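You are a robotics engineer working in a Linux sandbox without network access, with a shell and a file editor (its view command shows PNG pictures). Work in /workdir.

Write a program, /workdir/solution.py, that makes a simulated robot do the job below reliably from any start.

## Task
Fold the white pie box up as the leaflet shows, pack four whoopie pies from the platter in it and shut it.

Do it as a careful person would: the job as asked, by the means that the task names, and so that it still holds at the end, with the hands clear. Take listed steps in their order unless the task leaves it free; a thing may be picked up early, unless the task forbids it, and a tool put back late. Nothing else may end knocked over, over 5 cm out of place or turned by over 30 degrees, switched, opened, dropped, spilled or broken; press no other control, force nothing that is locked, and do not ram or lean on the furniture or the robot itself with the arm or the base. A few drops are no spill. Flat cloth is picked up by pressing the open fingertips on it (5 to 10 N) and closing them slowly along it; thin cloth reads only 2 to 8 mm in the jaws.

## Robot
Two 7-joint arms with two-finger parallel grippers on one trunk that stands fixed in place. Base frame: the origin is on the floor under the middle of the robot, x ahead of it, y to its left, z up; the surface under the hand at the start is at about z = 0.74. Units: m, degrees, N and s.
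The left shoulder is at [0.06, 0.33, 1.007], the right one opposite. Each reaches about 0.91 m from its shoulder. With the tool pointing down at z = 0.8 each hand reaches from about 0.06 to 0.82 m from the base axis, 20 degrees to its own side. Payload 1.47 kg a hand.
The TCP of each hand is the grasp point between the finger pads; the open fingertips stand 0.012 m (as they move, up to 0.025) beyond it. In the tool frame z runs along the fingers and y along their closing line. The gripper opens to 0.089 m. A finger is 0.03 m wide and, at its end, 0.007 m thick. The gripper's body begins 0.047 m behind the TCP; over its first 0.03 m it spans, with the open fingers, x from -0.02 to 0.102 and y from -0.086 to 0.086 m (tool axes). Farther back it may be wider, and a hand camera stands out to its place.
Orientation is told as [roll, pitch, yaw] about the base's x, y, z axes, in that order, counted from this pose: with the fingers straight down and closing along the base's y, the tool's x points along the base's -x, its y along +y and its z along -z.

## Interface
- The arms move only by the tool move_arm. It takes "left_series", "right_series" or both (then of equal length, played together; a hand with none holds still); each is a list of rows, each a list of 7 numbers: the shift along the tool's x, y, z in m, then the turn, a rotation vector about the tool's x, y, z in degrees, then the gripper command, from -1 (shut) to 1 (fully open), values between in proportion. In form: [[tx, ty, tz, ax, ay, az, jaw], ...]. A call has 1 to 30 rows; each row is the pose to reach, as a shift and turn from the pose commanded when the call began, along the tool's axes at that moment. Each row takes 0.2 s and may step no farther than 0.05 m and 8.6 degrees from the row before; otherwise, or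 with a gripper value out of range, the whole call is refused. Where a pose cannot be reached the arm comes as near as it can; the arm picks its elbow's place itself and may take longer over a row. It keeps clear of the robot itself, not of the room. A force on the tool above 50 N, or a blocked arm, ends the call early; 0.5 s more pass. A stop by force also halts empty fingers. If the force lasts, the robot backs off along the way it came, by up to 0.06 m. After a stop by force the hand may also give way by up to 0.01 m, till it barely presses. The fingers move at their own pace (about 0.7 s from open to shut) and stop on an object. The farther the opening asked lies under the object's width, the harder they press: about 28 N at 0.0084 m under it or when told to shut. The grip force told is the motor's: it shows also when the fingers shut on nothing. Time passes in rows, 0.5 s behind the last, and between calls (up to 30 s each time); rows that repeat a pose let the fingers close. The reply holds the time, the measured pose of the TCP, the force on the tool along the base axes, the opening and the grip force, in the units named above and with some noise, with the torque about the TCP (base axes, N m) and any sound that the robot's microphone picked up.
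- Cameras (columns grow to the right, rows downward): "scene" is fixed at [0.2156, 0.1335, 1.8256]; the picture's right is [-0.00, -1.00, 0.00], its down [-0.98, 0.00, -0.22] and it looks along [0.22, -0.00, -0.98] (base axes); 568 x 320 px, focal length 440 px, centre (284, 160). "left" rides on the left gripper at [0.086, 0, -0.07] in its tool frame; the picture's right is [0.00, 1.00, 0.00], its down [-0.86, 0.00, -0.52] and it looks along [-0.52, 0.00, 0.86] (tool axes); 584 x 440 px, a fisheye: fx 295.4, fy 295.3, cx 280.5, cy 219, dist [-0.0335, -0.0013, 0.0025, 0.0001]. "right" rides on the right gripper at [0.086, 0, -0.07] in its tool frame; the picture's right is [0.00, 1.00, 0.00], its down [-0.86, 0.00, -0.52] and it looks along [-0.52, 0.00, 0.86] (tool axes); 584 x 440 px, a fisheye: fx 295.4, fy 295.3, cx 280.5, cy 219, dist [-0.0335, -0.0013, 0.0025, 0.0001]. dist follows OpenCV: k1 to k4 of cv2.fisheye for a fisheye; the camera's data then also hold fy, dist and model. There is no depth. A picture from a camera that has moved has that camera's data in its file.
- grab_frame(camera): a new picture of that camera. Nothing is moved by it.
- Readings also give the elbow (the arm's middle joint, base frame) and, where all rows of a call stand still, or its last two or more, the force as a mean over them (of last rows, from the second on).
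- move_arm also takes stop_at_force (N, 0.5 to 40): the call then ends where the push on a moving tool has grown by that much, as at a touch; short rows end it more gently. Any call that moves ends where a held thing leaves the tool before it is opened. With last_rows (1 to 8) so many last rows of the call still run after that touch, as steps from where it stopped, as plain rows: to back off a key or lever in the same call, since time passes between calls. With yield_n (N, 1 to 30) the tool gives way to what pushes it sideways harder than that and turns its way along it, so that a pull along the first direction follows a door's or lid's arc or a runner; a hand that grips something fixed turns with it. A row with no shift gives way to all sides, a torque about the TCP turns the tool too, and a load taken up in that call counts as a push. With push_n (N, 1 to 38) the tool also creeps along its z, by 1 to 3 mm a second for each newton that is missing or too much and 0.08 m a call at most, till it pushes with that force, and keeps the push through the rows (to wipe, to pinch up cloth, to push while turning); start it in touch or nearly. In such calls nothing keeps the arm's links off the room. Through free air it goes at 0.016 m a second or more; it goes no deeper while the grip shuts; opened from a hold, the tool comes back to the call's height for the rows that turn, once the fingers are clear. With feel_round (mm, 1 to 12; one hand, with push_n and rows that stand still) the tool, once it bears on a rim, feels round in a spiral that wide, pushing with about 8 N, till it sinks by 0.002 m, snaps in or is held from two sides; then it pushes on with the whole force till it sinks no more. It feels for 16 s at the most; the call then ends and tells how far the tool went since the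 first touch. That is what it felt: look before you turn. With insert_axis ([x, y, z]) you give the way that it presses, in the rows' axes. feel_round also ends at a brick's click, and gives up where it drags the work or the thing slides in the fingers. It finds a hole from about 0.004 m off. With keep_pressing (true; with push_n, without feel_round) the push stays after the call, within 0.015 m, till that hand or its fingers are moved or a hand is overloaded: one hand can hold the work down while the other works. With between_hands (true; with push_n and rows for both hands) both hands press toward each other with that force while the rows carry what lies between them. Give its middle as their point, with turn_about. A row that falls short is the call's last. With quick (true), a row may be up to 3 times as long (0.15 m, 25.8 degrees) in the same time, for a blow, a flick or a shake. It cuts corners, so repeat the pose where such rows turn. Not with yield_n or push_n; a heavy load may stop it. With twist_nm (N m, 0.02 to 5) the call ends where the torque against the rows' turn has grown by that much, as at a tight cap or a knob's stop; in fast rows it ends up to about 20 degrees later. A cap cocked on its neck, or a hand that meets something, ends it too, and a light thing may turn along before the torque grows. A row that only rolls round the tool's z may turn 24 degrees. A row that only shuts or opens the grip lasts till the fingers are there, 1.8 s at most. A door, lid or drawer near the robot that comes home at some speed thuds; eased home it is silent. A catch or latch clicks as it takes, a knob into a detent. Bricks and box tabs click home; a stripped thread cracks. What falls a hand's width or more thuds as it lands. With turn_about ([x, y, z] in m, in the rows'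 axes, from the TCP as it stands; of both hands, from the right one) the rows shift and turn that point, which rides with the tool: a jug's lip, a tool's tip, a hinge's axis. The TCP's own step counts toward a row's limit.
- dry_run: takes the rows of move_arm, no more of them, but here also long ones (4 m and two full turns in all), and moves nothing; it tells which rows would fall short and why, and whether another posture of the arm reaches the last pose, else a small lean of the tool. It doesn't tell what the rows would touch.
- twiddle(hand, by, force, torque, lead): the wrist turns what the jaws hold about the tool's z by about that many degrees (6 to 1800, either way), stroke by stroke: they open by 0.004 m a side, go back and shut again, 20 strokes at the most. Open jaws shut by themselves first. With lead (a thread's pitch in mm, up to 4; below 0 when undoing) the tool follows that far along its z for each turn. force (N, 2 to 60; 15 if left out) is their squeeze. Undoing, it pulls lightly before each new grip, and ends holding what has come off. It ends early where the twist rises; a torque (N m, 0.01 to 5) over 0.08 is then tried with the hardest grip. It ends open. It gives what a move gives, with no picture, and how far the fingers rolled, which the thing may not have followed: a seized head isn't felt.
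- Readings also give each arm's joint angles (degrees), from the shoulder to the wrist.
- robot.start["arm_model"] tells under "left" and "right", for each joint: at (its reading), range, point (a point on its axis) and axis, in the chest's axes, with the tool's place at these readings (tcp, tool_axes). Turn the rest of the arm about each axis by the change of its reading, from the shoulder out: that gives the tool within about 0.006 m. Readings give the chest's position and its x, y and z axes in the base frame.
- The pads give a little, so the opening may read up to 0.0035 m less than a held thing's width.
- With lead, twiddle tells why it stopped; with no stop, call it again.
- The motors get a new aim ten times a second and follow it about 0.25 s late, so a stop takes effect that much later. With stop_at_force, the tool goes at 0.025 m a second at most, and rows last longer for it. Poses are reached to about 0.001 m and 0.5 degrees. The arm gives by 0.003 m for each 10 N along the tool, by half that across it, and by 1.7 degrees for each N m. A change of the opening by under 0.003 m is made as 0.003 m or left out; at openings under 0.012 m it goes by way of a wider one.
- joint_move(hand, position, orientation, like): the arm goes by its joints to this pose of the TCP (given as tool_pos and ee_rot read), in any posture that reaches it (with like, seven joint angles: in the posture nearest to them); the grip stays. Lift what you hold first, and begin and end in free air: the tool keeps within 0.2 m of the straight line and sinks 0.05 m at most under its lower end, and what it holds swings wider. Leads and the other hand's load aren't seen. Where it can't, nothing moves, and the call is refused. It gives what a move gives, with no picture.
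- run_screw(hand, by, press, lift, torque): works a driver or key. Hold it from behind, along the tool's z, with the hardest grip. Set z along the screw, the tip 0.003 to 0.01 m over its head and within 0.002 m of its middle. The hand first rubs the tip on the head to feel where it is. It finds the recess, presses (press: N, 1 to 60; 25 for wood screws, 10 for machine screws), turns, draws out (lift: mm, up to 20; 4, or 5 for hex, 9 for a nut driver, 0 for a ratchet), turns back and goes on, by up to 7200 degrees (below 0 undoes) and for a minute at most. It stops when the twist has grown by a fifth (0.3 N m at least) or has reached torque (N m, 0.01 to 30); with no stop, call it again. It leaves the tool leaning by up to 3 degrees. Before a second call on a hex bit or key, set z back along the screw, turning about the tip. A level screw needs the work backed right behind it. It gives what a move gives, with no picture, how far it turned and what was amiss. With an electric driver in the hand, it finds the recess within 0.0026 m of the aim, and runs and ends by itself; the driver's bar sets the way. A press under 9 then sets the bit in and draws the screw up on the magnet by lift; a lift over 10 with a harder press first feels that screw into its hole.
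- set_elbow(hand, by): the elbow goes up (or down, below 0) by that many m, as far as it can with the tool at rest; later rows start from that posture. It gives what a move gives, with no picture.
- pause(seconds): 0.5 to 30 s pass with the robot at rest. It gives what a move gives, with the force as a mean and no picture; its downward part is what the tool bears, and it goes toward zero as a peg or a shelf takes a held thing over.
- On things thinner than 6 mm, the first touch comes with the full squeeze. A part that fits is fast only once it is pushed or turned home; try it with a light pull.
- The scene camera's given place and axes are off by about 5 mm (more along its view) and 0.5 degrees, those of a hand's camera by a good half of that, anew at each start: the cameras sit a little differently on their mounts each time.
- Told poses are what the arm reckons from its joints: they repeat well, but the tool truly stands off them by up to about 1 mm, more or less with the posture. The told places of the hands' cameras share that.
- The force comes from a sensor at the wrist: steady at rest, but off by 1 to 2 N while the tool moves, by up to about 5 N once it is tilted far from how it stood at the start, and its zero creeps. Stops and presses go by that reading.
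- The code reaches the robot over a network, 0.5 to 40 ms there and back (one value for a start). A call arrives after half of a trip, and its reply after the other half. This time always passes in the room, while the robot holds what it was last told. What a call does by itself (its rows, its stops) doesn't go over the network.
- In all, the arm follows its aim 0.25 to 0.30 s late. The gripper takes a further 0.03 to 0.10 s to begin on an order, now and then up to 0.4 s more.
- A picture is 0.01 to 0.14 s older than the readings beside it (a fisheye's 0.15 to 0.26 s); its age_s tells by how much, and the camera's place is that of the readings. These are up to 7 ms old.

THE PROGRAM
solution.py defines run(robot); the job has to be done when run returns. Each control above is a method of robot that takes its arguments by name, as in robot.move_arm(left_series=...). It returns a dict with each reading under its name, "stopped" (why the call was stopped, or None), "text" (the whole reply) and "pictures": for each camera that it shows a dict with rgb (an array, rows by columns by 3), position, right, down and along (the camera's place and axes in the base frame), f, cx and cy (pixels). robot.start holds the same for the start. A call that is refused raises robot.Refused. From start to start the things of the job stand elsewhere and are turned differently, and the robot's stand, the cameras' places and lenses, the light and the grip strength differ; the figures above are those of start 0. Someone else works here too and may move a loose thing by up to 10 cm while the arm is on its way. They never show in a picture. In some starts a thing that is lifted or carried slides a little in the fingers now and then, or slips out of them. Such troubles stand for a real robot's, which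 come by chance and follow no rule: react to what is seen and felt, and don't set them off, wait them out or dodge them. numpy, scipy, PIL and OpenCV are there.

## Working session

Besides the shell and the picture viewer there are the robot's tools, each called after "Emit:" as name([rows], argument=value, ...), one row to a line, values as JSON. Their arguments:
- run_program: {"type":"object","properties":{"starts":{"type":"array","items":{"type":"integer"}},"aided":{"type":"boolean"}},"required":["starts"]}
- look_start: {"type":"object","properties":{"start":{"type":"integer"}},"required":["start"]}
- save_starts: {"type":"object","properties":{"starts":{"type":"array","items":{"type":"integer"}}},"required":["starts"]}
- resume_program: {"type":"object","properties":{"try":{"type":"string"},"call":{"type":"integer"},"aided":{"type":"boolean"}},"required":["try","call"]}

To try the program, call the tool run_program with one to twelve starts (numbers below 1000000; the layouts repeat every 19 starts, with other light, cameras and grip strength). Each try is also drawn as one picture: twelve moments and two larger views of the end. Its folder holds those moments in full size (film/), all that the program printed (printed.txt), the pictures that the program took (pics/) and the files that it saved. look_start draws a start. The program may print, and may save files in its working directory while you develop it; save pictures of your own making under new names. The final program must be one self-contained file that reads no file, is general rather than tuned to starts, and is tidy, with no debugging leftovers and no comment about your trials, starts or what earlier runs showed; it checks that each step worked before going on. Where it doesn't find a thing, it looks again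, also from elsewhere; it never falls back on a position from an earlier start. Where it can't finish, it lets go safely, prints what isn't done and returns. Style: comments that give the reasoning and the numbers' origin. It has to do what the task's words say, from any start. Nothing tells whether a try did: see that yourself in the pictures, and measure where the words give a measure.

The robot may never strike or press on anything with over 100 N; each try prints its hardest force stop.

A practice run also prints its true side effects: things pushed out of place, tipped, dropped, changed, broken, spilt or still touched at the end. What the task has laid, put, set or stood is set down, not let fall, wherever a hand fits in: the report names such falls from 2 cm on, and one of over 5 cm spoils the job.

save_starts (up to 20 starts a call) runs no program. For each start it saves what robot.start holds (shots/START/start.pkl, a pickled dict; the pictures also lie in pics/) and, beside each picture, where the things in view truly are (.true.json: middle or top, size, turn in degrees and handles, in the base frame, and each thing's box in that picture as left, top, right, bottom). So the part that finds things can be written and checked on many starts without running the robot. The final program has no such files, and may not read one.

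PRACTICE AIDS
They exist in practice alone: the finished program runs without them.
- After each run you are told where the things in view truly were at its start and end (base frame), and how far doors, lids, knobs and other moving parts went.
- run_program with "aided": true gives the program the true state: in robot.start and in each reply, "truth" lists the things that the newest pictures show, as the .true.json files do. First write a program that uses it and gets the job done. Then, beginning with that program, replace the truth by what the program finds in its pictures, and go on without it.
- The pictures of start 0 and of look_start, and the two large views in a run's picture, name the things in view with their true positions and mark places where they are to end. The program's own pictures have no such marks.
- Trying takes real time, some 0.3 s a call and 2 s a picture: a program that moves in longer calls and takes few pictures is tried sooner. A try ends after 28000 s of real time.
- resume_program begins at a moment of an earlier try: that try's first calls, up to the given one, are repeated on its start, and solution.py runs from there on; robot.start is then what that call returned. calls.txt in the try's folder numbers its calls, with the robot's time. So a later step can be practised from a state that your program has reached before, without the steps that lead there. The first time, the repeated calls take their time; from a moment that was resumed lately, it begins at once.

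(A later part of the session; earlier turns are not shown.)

```bash
cd /workdir && sed -n 420,610p src/e_job.py; cat dev/dbg.py; cat show.sh
```

```text
        arms.go(L, pose(30, 36, 90))

    def best_grip(self, pie, pies):
        """(room for the open fingers, their yaw) at a pie; diagonal to the box where that fits."""
        others = [other for other in pies if np.linalg.norm(other - pie) > PIE_RADIUS]

        def room(yaw):
            fingers = Frame(*pie[:2], yaw).world([(x, y, 0) for x in (-15, 0, 15) for y in (-49, -35, 35, 49)])
            beyond = (np.abs(self.box.local(fingers)[:, :2] - (0, 2)) - (91.5, 93)).max(1)
            walls = (-beyond if self.is_packed(pie) else beyond).min() - 5
            return min([walls, 5] + [np.linalg.norm((fingers - other)[:, :2], axis=1).min() - PIE_RADIUS
                                     for other in others])

        yaws = self.box.yaw - vec(45, 30, 60, 15, 75, 0, 90, 105, 120, 135, 150, 165)
        return max(((room(yaw), yaw) for yaw in yaws), key=lambda grip: grip[0])

    def is_packed(self, pie):
        return np.abs(self.box.local(pie)[:2]).max() < 90

    def to_pack(self, pies):
        """The pies that are to be moved: first any that fell into the box, then the nearest."""
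        astray = [pie for pie in pies if self.is_packed(pie) and self.best_grip(pie, pies)[0] > 0
                  and np.linalg.norm(self.box.local(pie)[:2] - PLACES, axis=1).min() > 14]
        return astray + sorted((pie for pie in pies if not self.is_packed(pie)),
                               key=lambda pie: np.linalg.norm(pie - self.box.origin))

    def all_packed(self):
        pies = [pie for pie in self.pies_in(self.views[R]) if self.is_packed(pie)]
        return len(pies) >= 4 and not self.to_pack(pies)

    def find_pie(self):
        """Bring the right hand over the next pie. Returns that pie and all that are known."""
        arms, pies = self.arms, self.pies_in(self.views[R])
        for lookout in (None, (470, -170), (580, -230), (380, -260), (560, -60)):
            if lookout:
                arms.go(R, arms.raised(R, 150), Frame(*lookout).pose((0, 0, HOME_HEIGHT), opening=WIDE), wait=2)
                view = self.view(R, close=True)
                self.ground.add([view], self.box)
                pies = distinct(self.pies_in(view) + pies)
            for pie in self.to_pack(pies):
                over = Frame(*pie[:2], self.box.yaw - 45)
                arms.go(R, *[over.pose((0, 0, height), opening=74) for height in (150, 75)], wait=2)
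                near = self.pies_in(self.view(R, close=True))
                pies = distinct(near + [other for other in pies if other is not pie])
                for found in near:
                    if np.linalg.norm((found - pie)[:2]) < 20:
                        return found, pies
        raise Trouble('no further pie was found')

    def pack_pie(self):
        arms, box = self.arms, self.box
        arms.go(L, box.pose((0, 260, HOME_HEIGHT + 20), rz(35), WIDE))
        pie, pies = self.find_pie()
        source, height = Frame(*pie[:2], self.best_grip(pie, pies)[1]), pie[2] - TABLE + 5
        others = [box.local(other)[:2] for other in pies if other is not pie]
        place = max(PLACES, key=lambda at: min([60] + [np.linalg.norm(other - at) for other in others]))

        arms.go(R, *[source.pose((0, 0, z), opening=74) for z in (75, 62 if self.is_packed(pie) else 50)], wait=1)
        if arms.go(R, source.pose((0, 0, height), opening=74), step=5, stop_at_force=2.5):
            raise Trouble('the fingers met something beside the pie')
        arms.go(R, source.pose((0, 0, height), opening=56), wait=1)
        arms.go(R, source.pose((0, 0, height), opening=PIE_GRIP), wait=3)
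        for spot, down in ((Frame(*box.world((*place, 0))[:2], box.yaw - 45), CARD + 5), (source, height)):
            arms.go(R, arms.raised(R, 72), step=20)
            arms.go(R, spot.pose((0, 0, 72), opening=PIE_GRIP), step=30, wait=1)
            arms.go(R, spot.pose((0, 0, down), opening=PIE_GRIP), step=5, stop_at_force=2.5)
            if arms.tips(R)[2] < TABLE + down + 18:
                break
        self.release_pie()

    def release_pie(self):
        arms = self.arms
        arms.go(R, (arms.aim[R][0] - (tip_reach(PIE_GRIP) - tip_reach(64)) * UP, arms.aim[R][1], 64), wait=2)
        arms.go(R, arms.raised(R, 90), step=30)

    def shut(self):
        arms, box = self.arms, self.box

        def corner(point, tilt, way):
            """The shut fingers with their narrow face towards way * v and that face's tip here."""
            return box.pose(vec(*point) - way * 15 * vec(0, cosd(tilt), sind(tilt)), rx(tilt) @ rz(90 * way))

        def on_lid(wall, lid, along, inwards):
            return (vec(0, 96.5 + 51.2 * cosd(wall), 1.5 + 51.2 * sind(wall))
                    + rx(wall + lid) @ vec(0, along, inwards))

        def behind_lid(wall, lid, along, tilt):
            return corner(on_lid(wall, lid, along, -1.5), tilt, -1)

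        def on_flap(lid, flap):
            return corner(on_lid(90, lid, 182.8 + 26 * cosd(flap) + 1.5 * sind(flap),
                                 26 * sind(flap) - 1.5 * cosd(flap)), 12, 1)

        arms.face({L: 270, R: -270})
        arms.go(R, corner((0, -115, 100), 15, 1), wait=1)
        self.confirm(R)
        arms.go(R, corner((0, -108, 30), 15, 1), corner((0, -98, 30), 15, 1))
        arms.go(L, corner((0, 400, 240), -10, -1), corner((0, 385, 45), -30, -1), behind_lid(10, 0, 168, -30))
        arms.go(L, *[behind_lid(*each, -30) for each in (
            (20, 0, 168), (35, 0, 166), (50, 0, 165), (65, 0, 164), (80, 0, 162), (90, 0, 160), (90, 15, 157),
            (90, 30, 155))], behind_lid(90, 45, 153, -24), step=15, wait=1)
        arms.go(R, corner((0, -150, 40), 12, 1), corner((0, -150, 170), 12, 1))
        arms.go(L, behind_lid(90, 54, 152, -20), behind_lid(90, 62, 152, -16), step=15, wait=1)
        arms.go(R, shifted(on_flap(62, 45), 25 * UP))
        arms.go(R, on_flap(63, 51), step=8, wait=1)
        arms.pressing.add(R)
        arms.go(L, arms.offset(L, box.axes @ (0, 10, 20)), step=8)
        arms.go(L, corner((0, 120, 130), -16, -1), corner((0, 112, 44), -16, -1))
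        backing = corner((0, 98, 44), -16, -1)
        arms.go(L, backing, step=5, wait=1)
        give = {hand: arms.give(hand) for hand in (L, R)}
        for lid, flap in ((63, 60), (63, 70), (63, 80), (64, 90), (66, 100), (70, 104), (74, 104), (77, 103), (80, 101)):
            force = box.axes @ vec(0, sind(lid), -cosd(lid)) * 5 * min(1, (flap - 45) / 50)
            arms.go_both({R: [shifted(on_flap(lid, flap), give[R] @ force)],
                          L: [shifted(backing, -give[L] @ (force * (1, 1, 0)))]}, step=4, wait=1)
        arms.go_both({R: [shifted(on_flap(80, 97), box.axes @ (0, -8, 0))], L: [backing]}, step=3, wait=2)
        arms.pressing.clear()
        arms.go(R, arms.offset(R, box.axes @ (0, -10, 0)), arms.offset(R, box.axes @ (0, -10, 45)),
                box.pose((0, -62, 105), rz(90)))
        arms.go(R, box.pose((0, -66, 80), rz(90)), box.pose((0, -66, 53), rz(90)), step=3, wait=10)
        arms.go(R, box.pose((0, -66, 70), rz(90)), step=4)
        arms.go(L, arms.offset(L, box.axes @ (0, 20, 0)))

    def steps(self):
        """(what, action, angles at which its creases come to rest, degrees they may fall short,
        a further check, tries), in the leaflet's order."""
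        def ears(end, angle):
            return {f'{name} {end} ear': angle for name in SIDE_NAME.values()}

        def step(what, action, rests, slack=14, check=lambda: True, tries=4):
            return what, action, rests, slack, check, tries

        rolled = {'front wall': 89.5, 'wall top': 85, 'inner wall': 94, 'near side': 89, 'far side': 89}
        closed = {'back wall': 88, 'lid': 92, 'flap': 87, 'near wing': 92, 'far wing': 92}
        return [
            step('raise the near side', lambda: self.raise_side(NEAR), {'near side': 81}),
            step('raise the far side', lambda: self.raise_side(FAR), {'far side': 81}),
            step('fold the front ears in', lambda: self.fold_ears('front'), ears('front', 82)),
            step('raise the front wall', self.raise_front, {'front wall': 39}),
            step('roll the front wall over the ears', self.roll_front, {**rolled, **ears('front', 89.5)},
                 check=lambda: self.arms.clicks >= 2),
            step('fold the back ears in', lambda: self.fold_ears('back'), ears('back', 84)),
            step('fold the near wing in', lambda: self.crease_wing(NEAR), {'near wing': 92}, 9),
            step('fold the far wing in', lambda: self.crease_wing(FAR), {'far wing': 92}, 9),
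            step('fold the flap in', self.crease_flap, {'flap': 45}),
            step('raise the back wall and lid', self.raise_lid, {'back wall': 29}),
            step('pack four pies', self.pack_pie, {}, check=self.all_packed, tries=12),
            step('shut the lid', self.shut, {**closed, **ears('back', 89.5)},
                 check=lambda: self.box.folds['back wall'] + self.box.folds['lid'] > 172),
        ]

    def carry_out(self, what, action, rests, slack, check, tries):
        for _ in range(tries):
            try:
                action()
            except Trouble as trouble:
                print(f'While trying to {what}: {trouble}.')
                self.let_go()
            self.look(rests)
            if all(self.box.folds[name] > angle - slack for name, angle in rests.items()) and check():
                return
        raise Trouble(f'{tries} tries to {what} failed')

    def run(self):
        steps = self.steps()
        try:
            self.survey()
            while steps:
                self.carry_out(*steps[0])
                steps.pop(0)
            print('The box is folded, holds four pies and is shut.')
        except Trouble as trouble:
            print(f'Giving up: {trouble}. Not done: {", ".join(step[0] for step in steps)}.')
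            with contextlib.suppress(Trouble):
                self.let_go()
                self.arms.go_both({hand: [self.arms.raised(hand, 150)] for hand in (L, R)})


def distinct(pies):
    """Of sightings that overlap, the first."""
    return [pie for k, pie in enumerate(pies)
            if all(np.linalg.norm((pie - other)[:2]) > PIE_RADIUS for other in pies[:k])]


def run(robot):
    Job(robot).run()


# ================================================================= development hooks
import sys, traceback, functools, pickle
np.set_printoptions(suppress=True, precision=1, linewidth=200)
_log = open('log.txt', 'w')
def log(*a):
    _log.write(' '.join(str(x) for x in a) + '\n'); _log.flush()
class Spy:
    def __init__(s, robot):
        s.r = robot; s.start = robot.start; s.Refused = robot.Refused; s.n = 0; s.T = {}; s.pies = []; s.job = None; s.V = []
    def __getattr__(s, name):
        def call(**kw):
            try: r = getattr(s.r, name)(**kw); s.n += 1
            except s.Refused as e: log('   >> REFUSED', name, str(e)[:300]); raise
            if name == 'joint_move':
                h = kw['hand']; log('   jm', s.n, h, 't%.0f' % r['time_s'], np.array(r[h + '_joint angles']).round(), 'elbow', r[h + '_elbow'][2], 'err', (np.array(r[h + '_tool_pos']) - kw['position']) * 1000)
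            t = r.get('truth')
            if t:
                t = t['things'] if isinstance(t, dict) else t
                s.pies = [x for x in t if x['name'] == 'whoopie pie']
                s.T = {x['name'].replace('white pie box ', '').replace('left ', 'near ').replace('right ', 'far ').replace('lid wing', 'wing').replace('lid flap', 'flap'): x for x in t}
            if name == 'grab_frame' and s.job:
                s.V.append((s.n, kw['camera'], sys._getframe(3).f_code.co_name, dict(s.job.mounts), s.job.box and (s.job.box.place, s.job.box.folds), s.frame(), s.folds(), [p['centre'] for p in s.pies])); pickle.dump(s.V, open('views.pkl', 'wb'))
            if name != 'grab_frame':
                extra = [l[:260] for l in r['text'].split('\n') if not l.startswith(('left_', 'right_', 'time_s', 'chest', 'left joints', 'right joints')) and 'as much as was asked' not in l and 'stops so far' not in l]
                if extra: log('   >>', s.n, extra)
                f = sys._getframe(1); where = []
                while f and len(where) < 2:
                    if f.f_code.co_qualname.split('.')[0] in ('Job', 'Lever'): where.append('%s:%d' % (f.f_code.co_name, f.f_lineno))
                    f = f.f_back
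                if s.job and s.job.box and where and name == 'move_arm' and not where[0].startswith('home'):
                    a = s.job.arms; old = a.reply; a.reply = r; F = s.job.box
                    log('     #%d t%.0f' % (s.n, r['time_s']), '<'.join(where), *['| %s %s F%s w%.1f g%.1f j7 %.0f e%.0f' % (h[0], F.local(a.tips(h)), a.force(h) @ F.axes, a.opening(h), r[h + '_grip_force'], r[h + '_joint angles'][6], r[h + '_elbow'][2] * 1000) for h in (L, R) if h + '_series' in kw], s.changed())
                    a.reply = old
            return r
        return call
    def folds(s): return {k: v['now'] for k, v in s.T.items() if 'now' in v}
    def changed(s):
        old = s.__dict__.setdefault('old', {}); new = s.folds()
        if 'white pie box' in s.T:
            b = s.T['white pie box']; new.update(X=b['centre'][0] * 1000, Y=b['centre'][1] * 1000, Z=b['centre'][2] * 1000, yaw=b['yaw'])
        c = {k: round(v, 1) for k, v in new.items() if abs(v - old.get(k, 0)) > 1.5}; old.update(c)
        return c or ''
    def frame(s):
        P = {'front wall': (0, -96.5), 'back wall': (0, 96.5), 'near side': (-91.5, 0), 'far side': (91.5, 0), 'white pie box': (0, 0)}
        K = [k for k in P if k in s.T]
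        if 'white pie box' not in K: return None
        U = np.array([P[k] for k in K], float); X = np.array([s.T[k].get('pivot', s.T[k]['centre'])[:2] for k in K]) * 1000
        if len(K) < 3: return vec(*X[-1], s.T['white pie box']['yaw'])
        u = U - U.mean(0); x = X - X.mean(0)
        yaw = np.degrees(np.arctan2((u[:, 0] * x[:, 1] - u[:, 1] * x[:, 0]).sum(), (u * x).sum()))
        return vec(*(X.mean(0) - rz(yaw)[:2, :2] @ U.mean(0)), yaw)
def _wrap(name):
    orig = getattr(Job, name)
    def f(self, *a, **k):
        q = orig(self, *a, **k); s = self.arms.robot; t = s.frame(); tf = s.folds()
        log('#%d %s' % (s.n, name.upper()), 'q', q if q is None else round(float(q), 2), self.box.place, 'err', None if t is None else self.box.place - t,
            {n: (round(float(v)), tf.get(n)) for n, v in self.box.folds.items() if (abs(v - tf[n]) > 3 if n in tf else False) or (a and a[0] and n in a[0])},
            'clicks', self.arms.clicks, 't%.0f' % self.arms.reply['time_s'], [tuple(np.round(self.box.local(np.array(p['centre']) * 1000)).astype(int).tolist()) + ((p['tilt'],) if p['tilt'] else ()) for p in s.pies] if name == 'survey' or self.box.folds['back wall'] else '',
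            'J', *[np.array(self.arms.reply[h + '_joint angles']).round().astype(int) for h in (L, R)])
        if name == 'survey': log('   mounts', self.mounts)
        if TRUTH and t is not None:
            self.box = Box(*t, {n: (tf.get(n, v) if v else 0.0) for n, v in self.box.folds.items()})
        return q
    setattr(Job, name, f)
_wrap('look'); _wrap('survey')
def _step(name):
    orig = getattr(Job, name)
    def f(self, *a, **k):
        log('== %s' % name, *[x for x in a if not isinstance(x, list)], 'call', self.arms.robot.n, *([len(a[0]), a[0][-1].place] if name.startswith('slide') else []))
        return orig(self, *a, **k)
    setattr(Job, name, f)
for _n in 'raise_side fold_ears raise_front roll_front crease_wing crease_flap raise_lid pack_pie shut slide_blank slide_tray'.split(): _step(_n)
_pies_in = Job.pies_in
def _pi(self, view):
    P = _pies_in(self, view); s = self.arms.robot; T = np.array([p['centre'] for p in s.pies]).reshape(-1, 3) * 1000 - (0, 0, 14)
    log('   pies', [(p.round().astype(int).tolist(), (p - T[np.linalg.norm(T - p, axis=1).argmin()]).round(1).tolist() if len(T) else None) for p in P])
    return P
Job.pies_in = _pi
_fit_box = fit_box
def fit_box(views, box, spread, mounts=None):
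    b, q = _fit_box(views, box, spread, mounts)
    if len(views) == 1: log('   confirm q %.2f' % q, b.place - box.place)
    return b, q
def print(*a): log('!!!', *a)
TRUTH = False
def run(robot):
    s = Spy(robot); job = Job(s); s.job = job
    try: job.run()
    except Exception: log(traceback.format_exc())
    log('END', s.n, job.arms.reply['time_s'], s.folds())
#!/bin/bash
# compact view of a run's log
for d in "$@"; do echo "== $d held:$(grep -c 'held thing' $d/log.txt) $(grep '^END' $d/log.txt | cut -c1-16) picks:$(grep -c '== pack_pie' $d/log.txt)"; grep -E '!!!|>>|Traceback|Error' $d/log.txt | grep -vE 'heard: click(, click)?.\]|held thing|holds four' | cut -c1-200; done
```

```bash
cd /workdir && cat src/b_vision.py; cat dev/kin.py
```

```text
# ---------------------------------------------------------------------------------- seeing

CELL = 3.0                           # the table is mapped in cells of this size,
MAP_CORNER = vec(100, -520)          # from this corner on, over all that the arms can work on
MAP_SHAPE = (250, 460)
MAP_POINTS = np.dstack([*(MAP_CORNER[:, None, None] + CELL * np.indices(MAP_SHAPE)),
                        np.full(MAP_SHAPE, TABLE)])
GRIPPER_ROW = 375                    # the gripper's body fills a hand's picture from this row on
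MOUNT_SPREAD = vec(2.5, 2.5, 4, 0.3, 0.3, 0.3)  # stated error of a hand camera's place and axes


def cells(points):
    """(column, row) in the map."""
    return ((np.asarray(points)[..., :2] - MAP_CORNER) / CELL)[..., ::-1]


def sample(image, at):
    at = np.asarray(at, np.float32)
    return cv2.remap(image, at[..., 0], at[..., 1], cv2.INTER_LINEAR)


def fill(polygons):
    mask = np.zeros(MAP_SHAPE, np.uint8)
    for polygon in polygons:
        hull = cv2.convexHull(np.round(cells(polygon) * 16).astype(np.int32))
        cv2.fillConvexPoly(mask, hull, 1, shift=4)
    return mask


def grown(mask, by):
    size = 2 * int(round(abs(by) / CELL)) + 1
    disc = cv2.getStructuringElement(cv2.MORPH_ELLIPSE, (size, size))
    return (cv2.dilate if by > 0 else cv2.erode)(mask.astype(np.uint8), disc)


def blueness(rgb):
    return (rgb[..., 2] - rgb[..., 0]) / (rgb[..., 2] + rgb[..., 0] + 10)


def colour_levels(above):
    """The brightness under which colour is mere noise (the black fingers, deep shade), and the
    blueness of card and of table: the two clusters that are left when brown things are left out."""
    work = (np.abs(MAP_POINTS[..., :2] - (430, 200)) < (200, 480)).all(-1)
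    dark = 0.2 * np.percentile(above[work, 0], 95)
    plain = blueness(above[work & (above[..., 2] > dark) & (blueness(above) > -0.22)])
    if len(plain) < 1000:
        raise Trouble('the table is not in view')
    levels = np.percentile(plain, (10, 80))
    for _ in range(3):
        bluer = plain > np.mean(levels)
        levels = np.median(plain[~bluer]), np.median(plain[bluer])
    return dark, *levels


class View:
    """A hand camera's picture. The table is blue, the card neutral and the platter and pies brown,
    so blueness tells them apart in any shade. Its levels are taken from the picture itself, or for
    a close picture from an earlier, wider view of the same camera."""

    def __init__(self, hand, picture, mount, wider=None):
        self.hand, self.picture = hand, picture
        self.rgb = np.asarray(picture['rgb'], np.float32).copy()
        self.rgb[GRIPPER_ROW:] = 0
        self.remount(mount)
        above = self.from_above()
        self.levels = wider.levels if wider else colour_levels(above)
        self.dark, card, table = self.levels
        self.table_ratio = (1 - table) / (1 + table)
        self.contrast = table - card
        # Glare bleaches the table to about 0.4 of the contrast, so the divide lies below that.
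        rise = (blueness(above) - card) / self.contrast
        self.seen = above.max(-1) > self.dark
        self.cardness = np.clip((0.3 - rise) / 0.12, -1, 1) * (above[..., 2] > self.dark) * (rise > -1.5)

    def remount(self, mount):
        """Correct the camera's told place and axes by a shift and a turn in its own axes."""
        told = np.array([self.picture[key] for key in ('right', 'down', 'along')])
        self.eye = np.array(self.picture['position']) * 1000 + mount[:3] @ told
        self.axes = about(mount[3:], 1) @ told

    def pixels(self, points):
        x, y, z = np.moveaxis((points - self.eye) @ self.axes.T, -1, 0)
        lens, radius = self.picture, np.hypot(x, y) + 1e-9
        angle = np.arctan2(radius, z)
        scale = angle * np.polyval([*lens['dist'][::-1], 1], angle ** 2) / radius
        return np.stack([lens['cx'] + lens['f'] * scale * x, lens['cy'] + lens['fy'] * scale * y], -1)

    def from_above(self, height=0.0):
        return cv2.GaussianBlur(sample(self.rgb, self.pixels(MAP_POINTS + height * UP)), (0, 0), 0.7)

    def shadow(self, points):
        """Where on the table the camera sees these points."""
        scale = (self.eye[2] - TABLE) / np.maximum(self.eye[2] - points[..., 2:], 20)
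        return self.eye[:2] + (points[..., :2] - self.eye[:2]) * scale

    def silhouette(self, box):
        return fill(self.shadow(corners) for corners in box.corners().values())

    def rim(self, box):
        """Points on the box's outline against the table, each as a blend of two of its corners,
        with the way along the outline and the way out of it."""
        corners, hulls, first = list(box.corners().values()), [], 0
        flat = self.shadow(np.vstack(corners))
        ends, blend = [], []
        for panel in corners:
            own = flat[first:first + len(panel)].astype(np.float32)
            hull = first + cv2.convexHull(own, clockwise=False, returnPoints=False)[:, 0]
            hulls.append(flat[hull])
            first += len(panel)
            for a, b in zip(hull, np.roll(hull, -1)):
                count = int(np.linalg.norm(panel[a - first] - panel[b - first]) / 6)
                ends += [(a, b)] * count
                blend += [(k + 0.5) / count for k in range(count)]
        ends, blend = np.array(ends), np.array(blend)[:, None]
        along = flat[ends[:, 1]] - flat[ends[:, 0]]
        along /= np.linalg.norm(along, axis=1, keepdims=True) + 1e-9
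        out = along[:, ::-1] * (1, -1)
        at = self.shadow(blended(box, ends, blend))
        probes = at[:, None] + out[:, None] * vec(1, 4, 8)[:, None]
        free = np.ones(len(at), bool)
        for hull in hulls:
            inward = (np.roll(hull, -1, 0) - hull)[:, ::-1] * (-1, 1)
            free &= ~(probes @ inward.T >= (hull * inward).sum(1)).all(-1).any(-1)
        return ends[free], blend[free], at[free], along[free], out[free]

    def edges(self, box, reach):
        """Look across the outline for the step from card to table, up to reach pixels away."""
        ends, blend, *flat = self.rim(box)
        at, along, out = (np.c_[part, np.zeros(len(part))] for part in flat)
        start = self.pixels(at + TABLE * UP)
        normal = (self.pixels(at + along + TABLE * UP) - start)[:, ::-1] * (1, -1)
        normal *= np.sign((normal * (self.pixels(at + out + TABLE * UP) - start)).sum(1))[:, None]
        normal /= np.linalg.norm(normal, axis=1, keepdims=True) + 1e-9
        offsets = np.arange(-reach - 4, reach + 4.1, 0.5)
        line = start[:, None] + normal[:, None] * offsets[:, None]
        rgb = sum(sample(self.rgb, line + k * normal[:, None, ::-1] * (1, -1)) for k in (-1.5, 0, 1.5)) / 3
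        # This mix is zero on the table, lit or shaded, and blurs evenly across an edge.
        warmth = rgb[..., 0] - self.table_ratio * rgb[..., 2]
        weights = np.exp(-(np.arange(1, 9) / 4.0) ** 2) * np.arange(1, 9)
        size = len(offsets) - 16
        step = sum(w * (warmth[:, 8 - k:8 - k + size] - warmth[:, 8 + k:8 + k + size])
                   for k, w in enumerate(weights / weights.sum(), 1))
        rows, best = np.arange(len(step)), step[:, 1:-1].argmax(1) + 1
        before, peak, after = (step[rows, best + k] for k in (-1, 0, 1))
        found = offsets[8 + best] + 0.25 * (after - before) / np.maximum(2 * peak - before - after, 1e-6)
        inside, outside = rgb[rows, best + 1], rgb[rows, best + 15]
        lit = rgb[..., 2].min(1) > self.dark
        on_table = warmth[rows, best + 15] < 1.4 * self.contrast * outside[:, 2]
        good = (lit & on_table & (peak >= np.maximum(before, after))
                & (peak > 0.4 * self.contrast * np.maximum(inside[:, 2], outside[:, 2])))
        target = start + normal * found[:, None]
        return Edges(self, ends[good], blend[good], normal[good], target[good], lit.sum())


def blended(box, ends, blend):
    corners = np.vstack(list(box.corners().values()))
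    return corners[ends[:, 0]] * (1 - blend) + corners[ends[:, 1]] * blend


class Edges:
    """Places in one picture where the card's edge was found, matched to points of the model."""

    def __init__(self, view, ends, blend, normal, target, sought):
        self.view, self.ends, self.blend = view, ends, blend
        self.normal, self.target, self.sought = normal, target, sought

    def misses(self, box):
        pixels = self.view.pixels(blended(box, self.ends, self.blend))
        return ((pixels - self.target) * self.normal).sum(1)


def fit_box(views, box, spread, mounts=None):
    """Fit the box's outline to the pictures. spread tells how far each crease that is to be
    fitted may be off; with mounts, the cameras' mounting errors are fitted too. Returns the box
    and the share of its outline that lies within 1.5 pixels of an edge."""
    names, hands = list(spread), list(mounts or ())
    prior = np.r_[box.place, [box.folds[name] for name in names], np.zeros(6 * len(hands))]
    loose = np.r_[100, 100, 30, list(spread.values()), np.tile(MOUNT_SPREAD, len(hands))]

    def apply(state):
        for hand, mount in zip(hands, state[3 + len(names):].reshape(-1, 6)):
            mounts[hand] = mount
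        for view in views if hands else ():
            view.remount(mounts[view.hand])
        return Box(*state[:3], {**box.folds, **dict(zip(names, state[3:]))})

    def misses(state):
        trial = apply(state)
        return np.concatenate([part.misses(trial) for part in edges])

    state = prior.copy()
    for reach in (12, 8, 5, 3, 3):
        edges = [view.edges(apply(state), reach) for view in views]
        miss = misses(state)
        slopes = np.array([misses(state + 0.01 * unit) - miss for unit in np.eye(len(state))]).T / 0.01
        change = np.zeros(len(state))
        for scale in (reach / 2, reach / 3, reach / 4, reach / 4):
            # Neighbouring points share their errors, so each counts as if good to 2 pixels only.
            weighted = slopes.T / (1 + ((miss + slopes @ change) / scale) ** 2) / 2 ** 2
            change = np.linalg.solve(weighted @ slopes + np.diag(loose ** -2.0),
                                     (prior - state) / loose ** 2 - weighted @ miss)
        state = state + change
    close = (np.abs(misses(state)) < 1.5).sum()
    return apply(state), close / max(sum(part.sought for part in edges), 25)


def search_box(views, box, turns):
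    """Slide the box's silhouette over the whole table, at each of these headings, to where its
    rim best divides card from table. Upright panels shift with the viewpoint, hence two rounds."""
    margin = 100
    maps = [np.pad(view.cardness.astype(np.float32), margin) for view in views]
    for _ in range(2):
        found = []
        for yaw in turns:
            trial, score = Box(*box.place[:2], yaw, box.folds), 0
            for view, cardness in zip(views, maps):
                mask = view.silhouette(trial)
                rim = 2.0 * mask - grown(mask, -15) - grown(mask, 15)
                score = score + cv2.matchTemplate(cardness, rim.astype(np.float32), cv2.TM_CCORR)
            offset = np.array(np.unravel_index(score.argmax(), score.shape)) - margin
            found.append((score.max(), *(box.place[:2] + CELL * offset), yaw))
        box = Box(*max(found)[1:], box.folds)
        turns = box.yaw + vec(-4, -2, 0, 2, 4)
    return box


def fit_step(views, box, expected):
    """Fit the box after a step. The step may have worked, wholly or in part, or not at all; each
    case is tried, and the one whose outline is best borne out by the pictures is taken."""
    halfway = {name: (box.folds[name] + angle) / 2 for name, angle in expected.items()}
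    cases = [expected] + [{}, halfway] * bool(expected)
    cases += [{name: expected[name]} for name in expected if len(expected) == 2]
    spread = {name: 20 if name in expected else 2 for name, angle in box.folds.items() if angle or name in expected}
    fits = [fit_box(views, box.folded(case), spread) for case in cases]
    # Fits of one and the same state differ by up to 0.01 in their share.
    box, share = max(fits, key=lambda fit: fit[1] + 0.012 * (fit is fits[0]))
    # A crease bent by only a few degrees springs back flat.
    return box.folded({name: 0.0 for name, angle in box.folds.items() if angle < 10}), share


PIE_RADIUS, PIE_RIM = 27, 20  # a pie is 54 mm across, and its top cake is widest this far up
PLATTER = 12                  # the platter's thickness


def roundness(view, centres, floor, gap):
    """From 0 to 1: how much of a pie's rim shows round each centre. Card, table and cream are less
    red than the cake; the platter is brighter than it or, in the pie's shadow, redder."""
    angles = np.arange(0, 360, 10)
    ring = np.c_[cosd(angles), sind(angles), 0 * angles]
    smooth = np.log(cv2.GaussianBlur(view.rgb, (0, 0), 0.9) + 8)
    inside, outside = (sample(smooth, view.pixels(centres[:, None] + ring * (PIE_RADIUS + side)))
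                       for side in (-gap, gap))
    red, green, blue = np.moveaxis(outside - inside, -1, 0)
    step = np.maximum(red, red - blue) if floor == PLATTER else 2.5 * (green - red)
    return np.tanh(step / 0.25).mean(1)


def find_pies(view, floor, region):
    """The middles of the undersides of the pies that lie at this height in a region of the map."""
    above = cv2.blur(view.from_above(floor + PIE_RIM), (7, 7))
    brown = (above[..., 0] < 2.8 * view.dark) & (np.abs(blueness(above) + 0.27) < 0.19)
    centres, pies = MAP_POINTS[brown & region] + (floor + PIE_RIM) * UP, []
    scores = roundness(view, centres, floor, 5) if len(centres) else np.zeros(1)
    around = np.array(list(itertools.product(range(-6, 7), range(-6, 7), [0])))
    while scores.max() > 0.76:  # a pie in full view scores over 0.85, a shadow under 0.7
        near = centres[scores.argmax()] + around
        scores[np.linalg.norm(centres - near.mean(0), axis=1) < 1.6 * PIE_RADIUS] = 0
        fine = roundness(view, near, floor, max(1.5, np.linalg.norm(near[0] - view.eye) / 140))
        pies.append(np.average(near, 0, np.maximum(0, fine - fine.max() + 0.05)) - PIE_RIM * UP)
    return pies
import numpy as np
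from scipy.spatial.transform import Rotation as Rot
def fk(m,q,chest=np.array([0,0,1.007])):
    Rm=np.eye(3); t=np.zeros(3); ax=[];pt=[]
    for a,p,d in zip(np.array(m['axis']),np.array(m['point']),np.radians(np.array(q)-m['at'])):
        a=Rm@a/np.linalg.norm(a); p=Rm@p+t; ax.append(a); pt.append(p)
        S=Rot.from_rotvec(a*d).as_matrix(); Rm=S@Rm; t=S@(t-p)+p
    tcp=Rm@m['tcp']+t; ax=np.array(ax); pt=np.array(pt)
    J=np.vstack([np.cross(ax,tcp-pt).T,ax.T])
    return tcp+chest,Rm@np.array(m['tool_axes']).T,J,pt+chest
```

```bash
cd /workdir && ./show.sh runs/042_start16 runs/042_start18 runs/042_start17 runs/042_start23; grep -n -A14 '== crease_wing' runs/042_start16/log.txt | cut -c1-260 | head -60
```

```text
== runs/042_start16 held:1 END 231 367.8 {' picks:0
   >> 187 ['left hand out of reach, approached as far as the arm can: row 2 (row 2: joint 2, 4 at its end (1 is at the shoulder); short by 0.025 m and 0.0 degrees)']
!!! While trying to fold the near wing in: a hand could not reach its place.
   >> 199 ['left hand out of reach, approached as far as the arm can: row 2 (row 2: joint 2, 4 at its end (1 is at the shoulder); short by 0.024 m and 0.0 degrees)']
!!! While trying to fold the near wing in: a hand could not reach its place.
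   >> 211 ['left hand out of reach, approached as far as the arm can: row 2 (row 2: joint 2, 4 at its end (1 is at the shoulder); short by 0.024 m and 0.0 degrees)']
!!! While trying to fold the near wing in: a hand could not reach its place.
   >> 223 ['left hand out of reach, approached as far as the arm can: row 2 (row 2: joint 2, 4 at its end (1 is at the shoulder); short by 0.024 m and 0.0 degrees)']
!!! While trying to fold the near wing in: a hand could not reach its place.
!!! Giving up: 4 tries to fold the near wing in failed. Not done: fold the near wing in, fold the far wing in, fold the flap in, raise the back wall and lid, pack four pies, shut the lid.
== runs/042_start18 held:0 END 55 57.1 {'fr picks:0
   >> 25 ["right hand out of reach, approached as far as the arm can: row 2 (row 2: the arm would meet the robot's body; short by 0.01 m and 0.0 degrees)"]
!!! While trying to raise the near side: a hand could not reach its place.
   >> 33 ["right hand out of reach, approached as far as the arm can: row 2 (row 2: the arm would meet the robot's body; short by 0.009 m and 0.0 degrees)"]
!!! While trying to raise the near side: a hand could not reach its place.
   >> 41 ["right hand out of reach, approached as far as the arm can: row 2 (row 2: the arm would meet the robot's body; short by 0.01 m and 0.0 degrees)"]
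!!! While trying to raise the near side: a hand could not reach its place.
   >> 49 ["right hand out of reach, approached as far as the arm can: row 2 (row 2: the arm would meet the robot's body; short by 0.007 m and 0.0 degrees)"]
!!! While trying to raise the near side: a hand could not reach its place.
!!! Giving up: 4 tries to raise the near side failed. Not done: raise the near side, raise the far side, fold the front ears in, raise the front wall, roll the front wall over the ears, fold the back 
== runs/042_start17 held:4 END 418 675.0 {' picks:5
!!! While trying to fold the flap in: the box does not seem to be where it was seen.
== runs/042_start23 held:3 END 417 660.4 {' picks:5
!!! While trying to fold the back ears in: the box does not seem to be where it was seen.
150:== crease_wing -1 call 182
151-     #183 t300 crease_wing:1095<<lambda>:1274 | l [  0.4 180.6 254.8] F[ 0.3 -0.4 -0.1] w88.8 g0.0 j7 -7 e1279 | r [ -0.3 -90.  254.8] F[ 0.2 -0.2  0.2] w88.4 g0.2 j7 40 e1298 
152-     #184 t300 crease_wing:1095<<lambda>:1274 | l [  0.4 180.8 254.8] F[ 0.1 -0.4 -0.2] w88.8 g0.1 j7 -7 e1279 | r [ -0.3 -89.9 254.7] F[-0.  -0.2  0. ] w88.4 g0.1 j7 50 e1298 
153-     #185 t303 approach:738<crease_wing:1098 | l [-156.2  246.5   80.4] F[ 0.1 -0.2  0.1] w40.0 g0.0 j7 16 e1114 
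154-   confirm q 0.97 [0.1 2.8 0.6]
155-   >> 187 ['left hand out of reach, approached as far as the arm can: row 2 (row 2: joint 2, 4 at its end (1 is at the shoulder); short by 0.025 m and 0.0 degrees)']
156-     #187 t304 approach:740<crease_wing:1098 | l [-155.4  246.3   35.2] F[-0.1 -0.3  0. ] w40.0 g0.1 j7 36 e890 
157-!!! While trying to fold the near wing in: a hand could not reach its place.
158-   jm 191 left t314 [  16.  -32.  -11.  140.   -6.   73. -136.] elbow 1.2821 err [ 0.1 -0.3 -0.4]
159-#194 LOOK q 0.96 [375.2 132.9   0.3] err [0.9 2.  0.3] {'inner wall': (104, 89.2), 'near wing': (0, None), 'far back ear': (86, 81.7)} clicks 2 t314  J [  16  -33  -11  140   -6   73 -136] [  46    2    4  108    0   70 -130]
160:== crease_wing -1 call 194
161-     #195 t317 crease_wing:1095<<lambda>:1274 | l [  0.6 179.6 254.9] F[-0.  -0.1 -0.1] w88.8 g0.1 j7 -4 e1281 | r [ -0.3 -89.9 254.8] F[ 0.1 -0.1  0.2] w88.4 g0.0 j7 40 e1298 
162-     #196 t318 crease_wing:1095<<lambda>:1274 | l [  0.6 179.7 254.8] F[-0.2 -0.3  0.1] w88.8 g0.1 j7 -5 e1281 | r [ -0.6 -89.6 255. ] F[ 0.2 -0.3  0.1] w88.4 g0.1 j7 50 e1298 
163-     #197 t321 approach:738<crease_wing:1098 | l [-155.7  244.2   79.9] F[-0.2 -0.1 -0.1] w40.0 g0.1 j7 17 e1109 
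164-   confirm q 0.99 [-0.4  2.3  0.5]
165-   >> 199 ['left hand out of reach, approached as far as the arm can: row 2 (row 2: joint 2, 4 at its end (1 is at the shoulder); short by 0.024 m and 0.0 degrees)']
166-     #199 t322 approach:740<crease_wing:1098 | l [-154.9  244.9   33. ] F[-0.  -0.3  0.1] w40.0 g0.1 j7 36 e887 
167-!!! While trying to fold the near wing in: a hand could not reach its place.
168-   jm 203 left t331 [  16.  -32.  -11.  140.   -6.   73. -136.] elbow 1.282 err [-0.1 -0.5 -0.3]
169-#206 LOOK q 0.96 [375.3 132.9   0.3] err [1.1 2.1 0.4] {'inner wall': (104, 89.2), 'near wing': (0, None), 'far back ear': (86, 81.7)} clicks 2 t332  J [  16  -33  -11  140   -6   73 -136] [  43    2    7  108    0   70 -130]
170:== crease_wing -1 call 206
171-     #207 t335 crease_wing:1095<<lambda>:1274 | l [  0.9 179.8 254.4] F[-0.1 -0.2 -0.2] w88.4 g0.1 j7 -5 e1280 | r [ -0.9 -89.8 255. ] F[ 0.1 -0.3  0.1] w88.4 g0.2 j7 40 e1298 
172-     #208 t335 crease_wing:1095<<lambda>:1274 | l [  0.8 179.9 254.5] F[-0.1 -0.2  0.1] w88.4 g0.1 j7 -5 e1280 | r [ -0.7 -89.9 255. ] F[ 0.1 -0.4  0.2] w88.4 g0.1 j7 50 e1298 
173-     #209 t338 approach:738<crease_wing:1098 | l [-155.8  244.6   79.7] F[-0.3 -0.1 -0.2] w40.3 g0.0 j7 17 e1108 
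174-   confirm q 0.97 [-0.9  1.3  0.4]
175-   >> 211 ['left hand out of reach, approached as far as the arm can: row 2 (row 2: joint 2, 4 at its end (1 is at the shoulder); short by 0.024 m and 0.0 degrees)']
176-     #211 t340 approach:740<crease_wing:1098 | l [-154.8  245.3   32.9] F[ 0.6  0.1 -0.5] w40.3 g0.0 j7 36 e887 
177-!!! While trying to fold the near wing in: a hand could not reach its place.
178-   jm 215 left t349 [  16.  -33.  -11.  140.   -6.   73. -136.] elbow 1.2821 err [ 0.2 -0.5 -0.2]
179-#218 LOOK q 0.96 [375.  133.    0.3] err [0.7 2.1 0.3] {'inner wall': (104, 89.2), 'near wing': (0, None), 'far back ear': (86, 81.7)} clicks 2 t350  J [  17  -33  -11  140   -6   73 -136] [  40    2   10  108    0   70 -130]
180:== crease_wing -1 call 218
181-     #219 t352 crease_wing:1095<<lambda>:1274 | l [  1.3 180.  255. ] F[ 0.1 -0.4 -0.1] w88.4 g0.0 j7 -5 e1280 | r [  0.4 -90.4 255.1] F[-0.  -0.2  0.1] w88.4 g0.0 j7 40 e1298 
182-     #220 t353 crease_wing:1095<<lambda>:1274 | l [  1.3 180.  255. ] F[ 0.3 -0.2  0. ] w88.4 g0.1 j7 -5 e1280 | r [  0.3 -90.4 255.2] F[-0.  -0.2  0. ] w88.4 g0.1 j7 50 e1298 
183-     #221 t356 approach:738<crease_wing:1098 | l [-156.   244.8   79.7] F[ 0.1 -0.2 -0.1] w40.0 g0.1 j7 17 e1108 
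184-   confirm q 0.99 [-0.   2.4  0.5]
185-   >> 223 ['left hand out of reach, approached as far as the arm can: row 2 (row 2: joint 2, 4 at its end (1 is at the shoulder); short by 0.024 m and 0.0 degrees)']
186-     #223 t357 approach:740<crease_wing:1098 | l [-154.7  244.8   33.5] F[ 0.5 -0.2 -0.1] w40.0 g0.0 j7 36 e888 
187-!!! While trying to fold the near wing in: a hand could not reach its place.
188-   jm 227 left t366 [  16.  -33.  -11.  139.   -6.   73. -136.] elbow 1.282 err [ 0.1 -0.1 -0. ]
189-#230 LOOK q 0.96 [375.2 132.8   0.3] err [0.9 1.9 0.4] {'inner wall': (104, 89.2), 'near wing': (0, None), 'far back ear': (87, 81.7)} clicks 2 t367  J [  16  -33  -11  140   -6   73 -136] [  38    2   12  108    0   70 -130]
190-!!! Giving up: 4 tries to fold the near wing in failed. Not done: fold the near wing in, fold the far wing in, fold the flap in, raise the back wall and lid, pack four pies, shut the lid.
191-     #231 t368 run:1307 | l [  0.8 180.  255.3] F[ 0.  -0.3 -0.1] w88.8 g0.1 j7 -136 e1281 | r [ -0.8 -89.6 255. ] F[ 0.  -0.4  0. ] w88.4 g0.0 j7 -130 e1298 
192-END 231 367.8 {'wall top': 90.0, 'inner wall': 89.2, 'front wall': 89.4, 'far front ear': 89.6, 'near front ear': 89.6, 'far back ear': 81.7, 'near back ear': 83.4, 'far side': 89.3, 'near side': 89.3, 'lid': -0.0}
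```

```bash
cd /workdir && cut -c1-260 runs/042_start18/log.txt | head -60; for d in runs/037_* runs/042_*; do echo $d; grep -E '== slide|SURVEY' $d/log.txt | cut -c1-90; done
```

```text
   jm 1 left t1 [  14.  -28.  -11.  129.   -5.   78. -140.] elbow 1.2899 err [-0.4  0.8  0.3]
   jm 2 right t3 [  48.  -25.  -22.  125.   -9.   78. -150.] elbow 1.2941 err [-0.5 -0.1 -0.5]
#11 SURVEY q 1.0 [374.3 285.8 -17. ] err [0.9 0.1 0.1] {} clicks 0 t11 [(171, -450, 26), (165, -324, 26), (231, -387, 26), (105, -386, 26)] J [-15 -20   5 130   2  70 -11] [ 66  22 -19  83   8  76  46]
   mounts {'left': array([-1.9,  3. ,  1.2,  0.1, -0.2,  0.2]), 'right': array([-2.5,  1.6, -3.1,  0.1,  0.1,  0.2])}
== raise_side -1 call 11
== slide_blank call 11 9 [410. 260.   0.]
     #12 t17 slide_blank:950<make_room:938 | l [  0.4 209.7  79.5] F[ 0.3 -0.1 -0.2] w0.0 g22.6 j7 -174 e1301 | r [  -0.7 -125.1   80.3] F[0.1 0.2 0. ] w0.0 g19.8 j7 -71 e1246 {'X': 373.0, 'Y': 286.0, 'Z': 741.0, 'yaw': -17.0}
   confirm q 1.00 [0.5 0.8 0.1]
     #14 t19 slide_blank:952<make_room:938 | l [  0.  209.7  11.5] F[-0.2 -0.2 -0.4] w0.0 g23.2 j7 -175 e1287 | r [  -0.3 -125.5   11.7] F[ 0.  -0.1  0.4] w0.0 g18.8 j7 -70 e1223 
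     #15 t20 slide_blank:953<make_room:938 | l [  0.1 209.8   3.2] F[-0.5 -0.4  0.9] w0.0 g21.7 j7 -176 e1285 
     #16 t21 slide_blank:953<make_room:938 | r [  -0.2 -125.3    3.2] F[0.  0.  0.7] w0.0 g21.9 j7 -70 e1220 
     #17 t24 slide_blank:962<make_room:938 | l [-19.6 186.5   5.3] F[-0.2  0.3 -0.6] w0.0 g22.3 j7 -158 e1293 | r [  77.6 -134.4    5.1] F[-0.3  0.   0.1] w0.0 g18.9 j7 -93 e1212 {'X': 398.0, 'Y': 264.0, 'yaw': -5.0}
#22 LOOK q 1.0 [399.1 264.1  -4.9] err [ 1.1  0.1 -0.1] {} clicks 0 t28  J [ -13  -21   -4  131   -1   70 -161] [  46   28   13   73   -6   80 -121]
     #23 t30 approach:738<raise_side:985 | r [-168.7    0.1   79.4] F[-0.   0.3  0.2] w40.4 g0.0 j7 -90 e1200 
   confirm q 0.99 [-0.4 -0.4  0.1]
   >> 25 ["right hand out of reach, approached as far as the arm can: row 2 (row 2: the arm would meet the robot's body; short by 0.01 m and 0.0 degrees)"]
     #25 t31 approach:740<raise_side:985 | r [-168.4    0.2   18.9] F[-0.2  0.1  0.2] w40.4 g0.0 j7 -90 e1180 
!!! While trying to raise the near side: a hand could not reach its place.
#30 LOOK q 1.0 [398.9 263.8  -4.9] err [ 0.9 -0.2 -0.1] {'near side': (0, None)} clicks 0 t35  J [ -15  -23   -3  133   -1   70 -162] [  46   28   14   74   -7   79 -120]
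== raise_side -1 call 30
     #31 t37 approach:738<raise_side:985 | r [-168.7   -0.2   80. ] F[-0.1 -0.   0.2] w40.0 g0.1 j7 -90 e1201 
   confirm q 0.98 [ 3.3 -0.2 -0. ]
   >> 33 ["right hand out of reach, approached as far as the arm can: row 2 (row 2: the arm would meet the robot's body; short by 0.009 m and 0.0 degrees)"]
     #33 t38 approach:740<raise_side:985 | r [-167.7   -0.2   17.8] F[0.1 0.1 0. ] w40.0 g0.1 j7 -89 e1179 
!!! While trying to raise the near side: a hand could not reach its place.
#38 LOOK q 0.99 [399.  263.9  -4.9] err [ 1.  -0.1 -0.1] {'near side': (0, None)} clicks 0 t42  J [ -15  -23   -3  133   -1   70 -162] [  47   28   14   74   -6   79 -120]
== raise_side -1 call 38
     #39 t44 approach:738<raise_side:985 | r [-168.5    0.2   79.5] F[-0.   0.2 -0.1] w40.4 g0.0 j7 -90 e1202 
   confirm q 0.99 [ 2.  -0.3 -0. ]
   >> 41 ["right hand out of reach, approached as far as the arm can: row 2 (row 2: the arm would meet the robot's body; short by 0.01 m and 0.0 degrees)"]
     #41 t45 approach:740<raise_side:985 | r [-169.1   -0.1   19.6] F[-0.2  0.2  0.3] w40.4 g0.0 j7 -89 e1181 
!!! While trying to raise the near side: a hand could not reach its place.
#46 LOOK q 1.0 [399.1 264.   -4.9] err [ 1.1  0.  -0.1] {'near side': (0, None)} clicks 0 t49  J [ -15  -23   -3  133   -1   70 -162] [  47   28   13   74   -6   79 -120]
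== raise_side -1 call 46
     #47 t51 approach:738<raise_side:985 | r [-168.1    0.1   79.5] F[-0.1  0.1  0.2] w40.4 g0.2 j7 -90 e1201 
   confirm q 0.98 [ 2.5  0.  -0. ]
   >> 49 ["right hand out of reach, approached as far as the arm can: row 2 (row 2: the arm would meet the robot's body; short by 0.007 m and 0.0 degrees)"]
     #49 t52 approach:740<raise_side:985 | r [-168.4    0.3   16.6] F[-0.1 -0.1  0.3] w40.4 g0.0 j7 -89 e1179 
!!! While trying to raise the near side: a hand could not reach its place.
#54 LOOK q 0.99 [399.1 264.2  -4.9] err [ 1.1  0.2 -0.1] {'near side': (0, None)} clicks 0 t56  J [ -15  -23   -3  133   -1   70 -162] [  47   28   12   74   -6   79 -120]
!!! Giving up: 4 tries to raise the near side failed. Not done: raise the near side, raise the far side, fold the front ears in, raise the front wall, roll the front wall over the ears, fold the back ears in, fold the near wing in, fold the far wing in, fold t
     #55 t57 run:1307 | l [-15.4 178.8 254.4] F[-0.1  0.  -0.3] w88.8 g0.0 j7 -162 e1297 | r [  8.  -90.1 255. ] F[0.  0.1 0.2] w88.8 g0.0 j7 -120 e1243 
END 55 57.1 {'front wall': 0.0, 'back wall': -0.0, 'lid': 0.0, 'wall top': 0.1, 'inner wall': 0.0, 'near wing': 0.0, 'far front ear': 0.0, 'near back ear': 0.0, 'near front ear': 0.0, 'far wing': 0.0}
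runs/037_start1
#11 SURVEY q 1.0 [484.9 202.8  10.9] err [-0.   0.8  0.2] {} clicks 0 t12 [(-23, -315, 26)
== slide_blank call 11 9 [425. 260.   0.]
== slide_tray call 151 13 [425. 130.   0.]
runs/037_start10
#11 SURVEY q 0.98 [451.9  99.6 -13.4] err [1.5 2.8 0.6] {} clicks 0 t17 [(52, -396, 26), (
== slide_blank call 11 17 [435. 260.   0.]
== slide_tray call 152 12 [435. 130.   0.]
runs/037_start11
#11 SURVEY q 0.95 [404.2 210.4 -22. ] err [ 0.2  0.1 -0.1] {} clicks 0 t14 [(261, -270, 26
== slide_blank call 11 12 [440. 260.   0.]
== slide_tray call 157 13 [425. 130.   0.]
runs/037_start13
#11 SURVEY q 0.96 [490.6 208.7  20.4] err [-1.1  1.   0.1] {} clicks 0 t12 [(-184, -398, 2
== slide_blank call 11 11 [445. 260.   0.]
== slide_tray call 156 13 [435. 130.   0.]
== slide_tray call 163 13 [435. 130.   0.]
runs/037_start3
#11 SURVEY q 1.0 [387.2 124.  -21.3] err [-1.   0.  -0.6] {} clicks 0 t17 [(223, -352, 26)
== slide_blank call 11 15 [425. 260.  -0.]
== slide_tray call 151 12 [425. 130.   0.]
runs/037_start4
#11 SURVEY q 1.0 [505.8 217.9  -0.6] err [-0.6  0.2 -0.3] {} clicks 0 t13 [(51, -387, 26),
== slide_blank call 11 4 [485. 250.  -8.]
== slide_blank call 44 7 [425. 260.   0.]
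== slide_tray call 176 14 [475. 130.   0.]
runs/037_start6
#11 SURVEY q 0.99 [364.3 136.5  11.4] err [1.  0.8 0.4] {} clicks 0 t12 [(66, -306, 26), (
== slide_blank call 11 13 [400. 260.   0.]
== slide_tray call 153 13 [425. 130.   0.]
runs/037_start8
#11 SURVEY q 0.83 [417.2 252.4  22.5] err [ 0.2  0.6 -0.5] {} clicks 0 t12 [(-21, -462, 26
== slide_blank call 11 12 [435. 260.   0.]
== slide_tray call 159 13 [425. 130.   0.]
runs/042_start0
#11 SURVEY q 1.0 [441.7 245.1  -4.9] err [-1.3  1.1  0.4] {} clicks 0 t11 [(137, -340, 26)
== slide_tray call 138 12 [425. 130.   0.]
runs/042_start14
#11 SURVEY q 0.84 [448.1 244.3  26.6] err [-0.1  1.3 -0.1] {} clicks 0 t12 [(-145, -399, 2
== slide_blank call 11 14 [440. 260.   0.]
== slide_blank call 66 4 [425. 260.   0.]
== slide_tray call 164 14 [425. 130.   0.]
runs/042_start15
#11 SURVEY q 0.95 [385.5 213.6  -7.4] err [-1.5  0.8 -0.8] {} clicks 0 t10 [(56, -311, 26)
== slide_blank call 11 5 [395. 260.   0.]
== slide_tray call 150 13 [405. 130.   0.]
runs/042_start16
#11 SURVEY q 1.0 [414.5 167.1   0. ] err [0.3 1.6 0.5] {} clicks 0 t12 [(81, -313, 26), (-
== slide_blank call 11 10 [380. 260.   0.]
== slide_tray call 152 13 [375. 130.   0.]
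runs/042_start17
#11 SURVEY q 1.0 [503.5 290.2  -2.3] err [-0.4  0.9  0.1] {} clicks 0 t12 [(84, -449, 26),
== slide_blank call 11 4 [485. 260.  -8.]
== slide_tray call 159 14 [485. 130.   0.]
runs/042_start18
#11 SURVEY q 1.0 [374.3 285.8 -17. ] err [0.9 0.1 0.1] {} clicks 0 t11 [(171, -450, 26), (
== slide_blank call 11 9 [410. 260.   0.]
runs/042_start20
#11 SURVEY q 1.0 [484.7 201.6  10.1] err [-0.3 -0.4 -0.6] {} clicks 0 t11 [(-18, -314, 26)
== slide_blank call 11 9 [425. 260.   0.]
== slide_tray call 151 13 [425. 130.   0.]
runs/042_start22
#11 SURVEY q 1.0 [387.6 125.6 -21.1] err [-0.6  1.6 -0.5] {} clicks 0 t17 [(222, -354, 26)
== slide_blank call 11 14 [425. 260.  -0.]
== slide_tray call 153 12 [425. 130.   0.]
runs/042_start23
#11 SURVEY q 0.99 [505.8 219.5  -0.3] err [-0.6  1.8  0. ] {} clicks 0 t14 [(49, -389, 26)
== slide_blank call 11 5 [485. 260.  -8.]
== slide_blank call 44 5 [450. 260.   0.]
== slide_tray call 168 14 [480. 130.   0.]
== slide_tray call 175 14 [480. 130.   0.]
runs/042_start30
#11 SURVEY q 0.96 [404.8 210.5 -22.1] err [ 0.8  0.2 -0.2] {} clicks 0 t12 [(261, -270, 26
== slide_blank call 11 12 [440. 260.   0.]
== slide_tray call 153 13 [435. 130.  -0.]
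```

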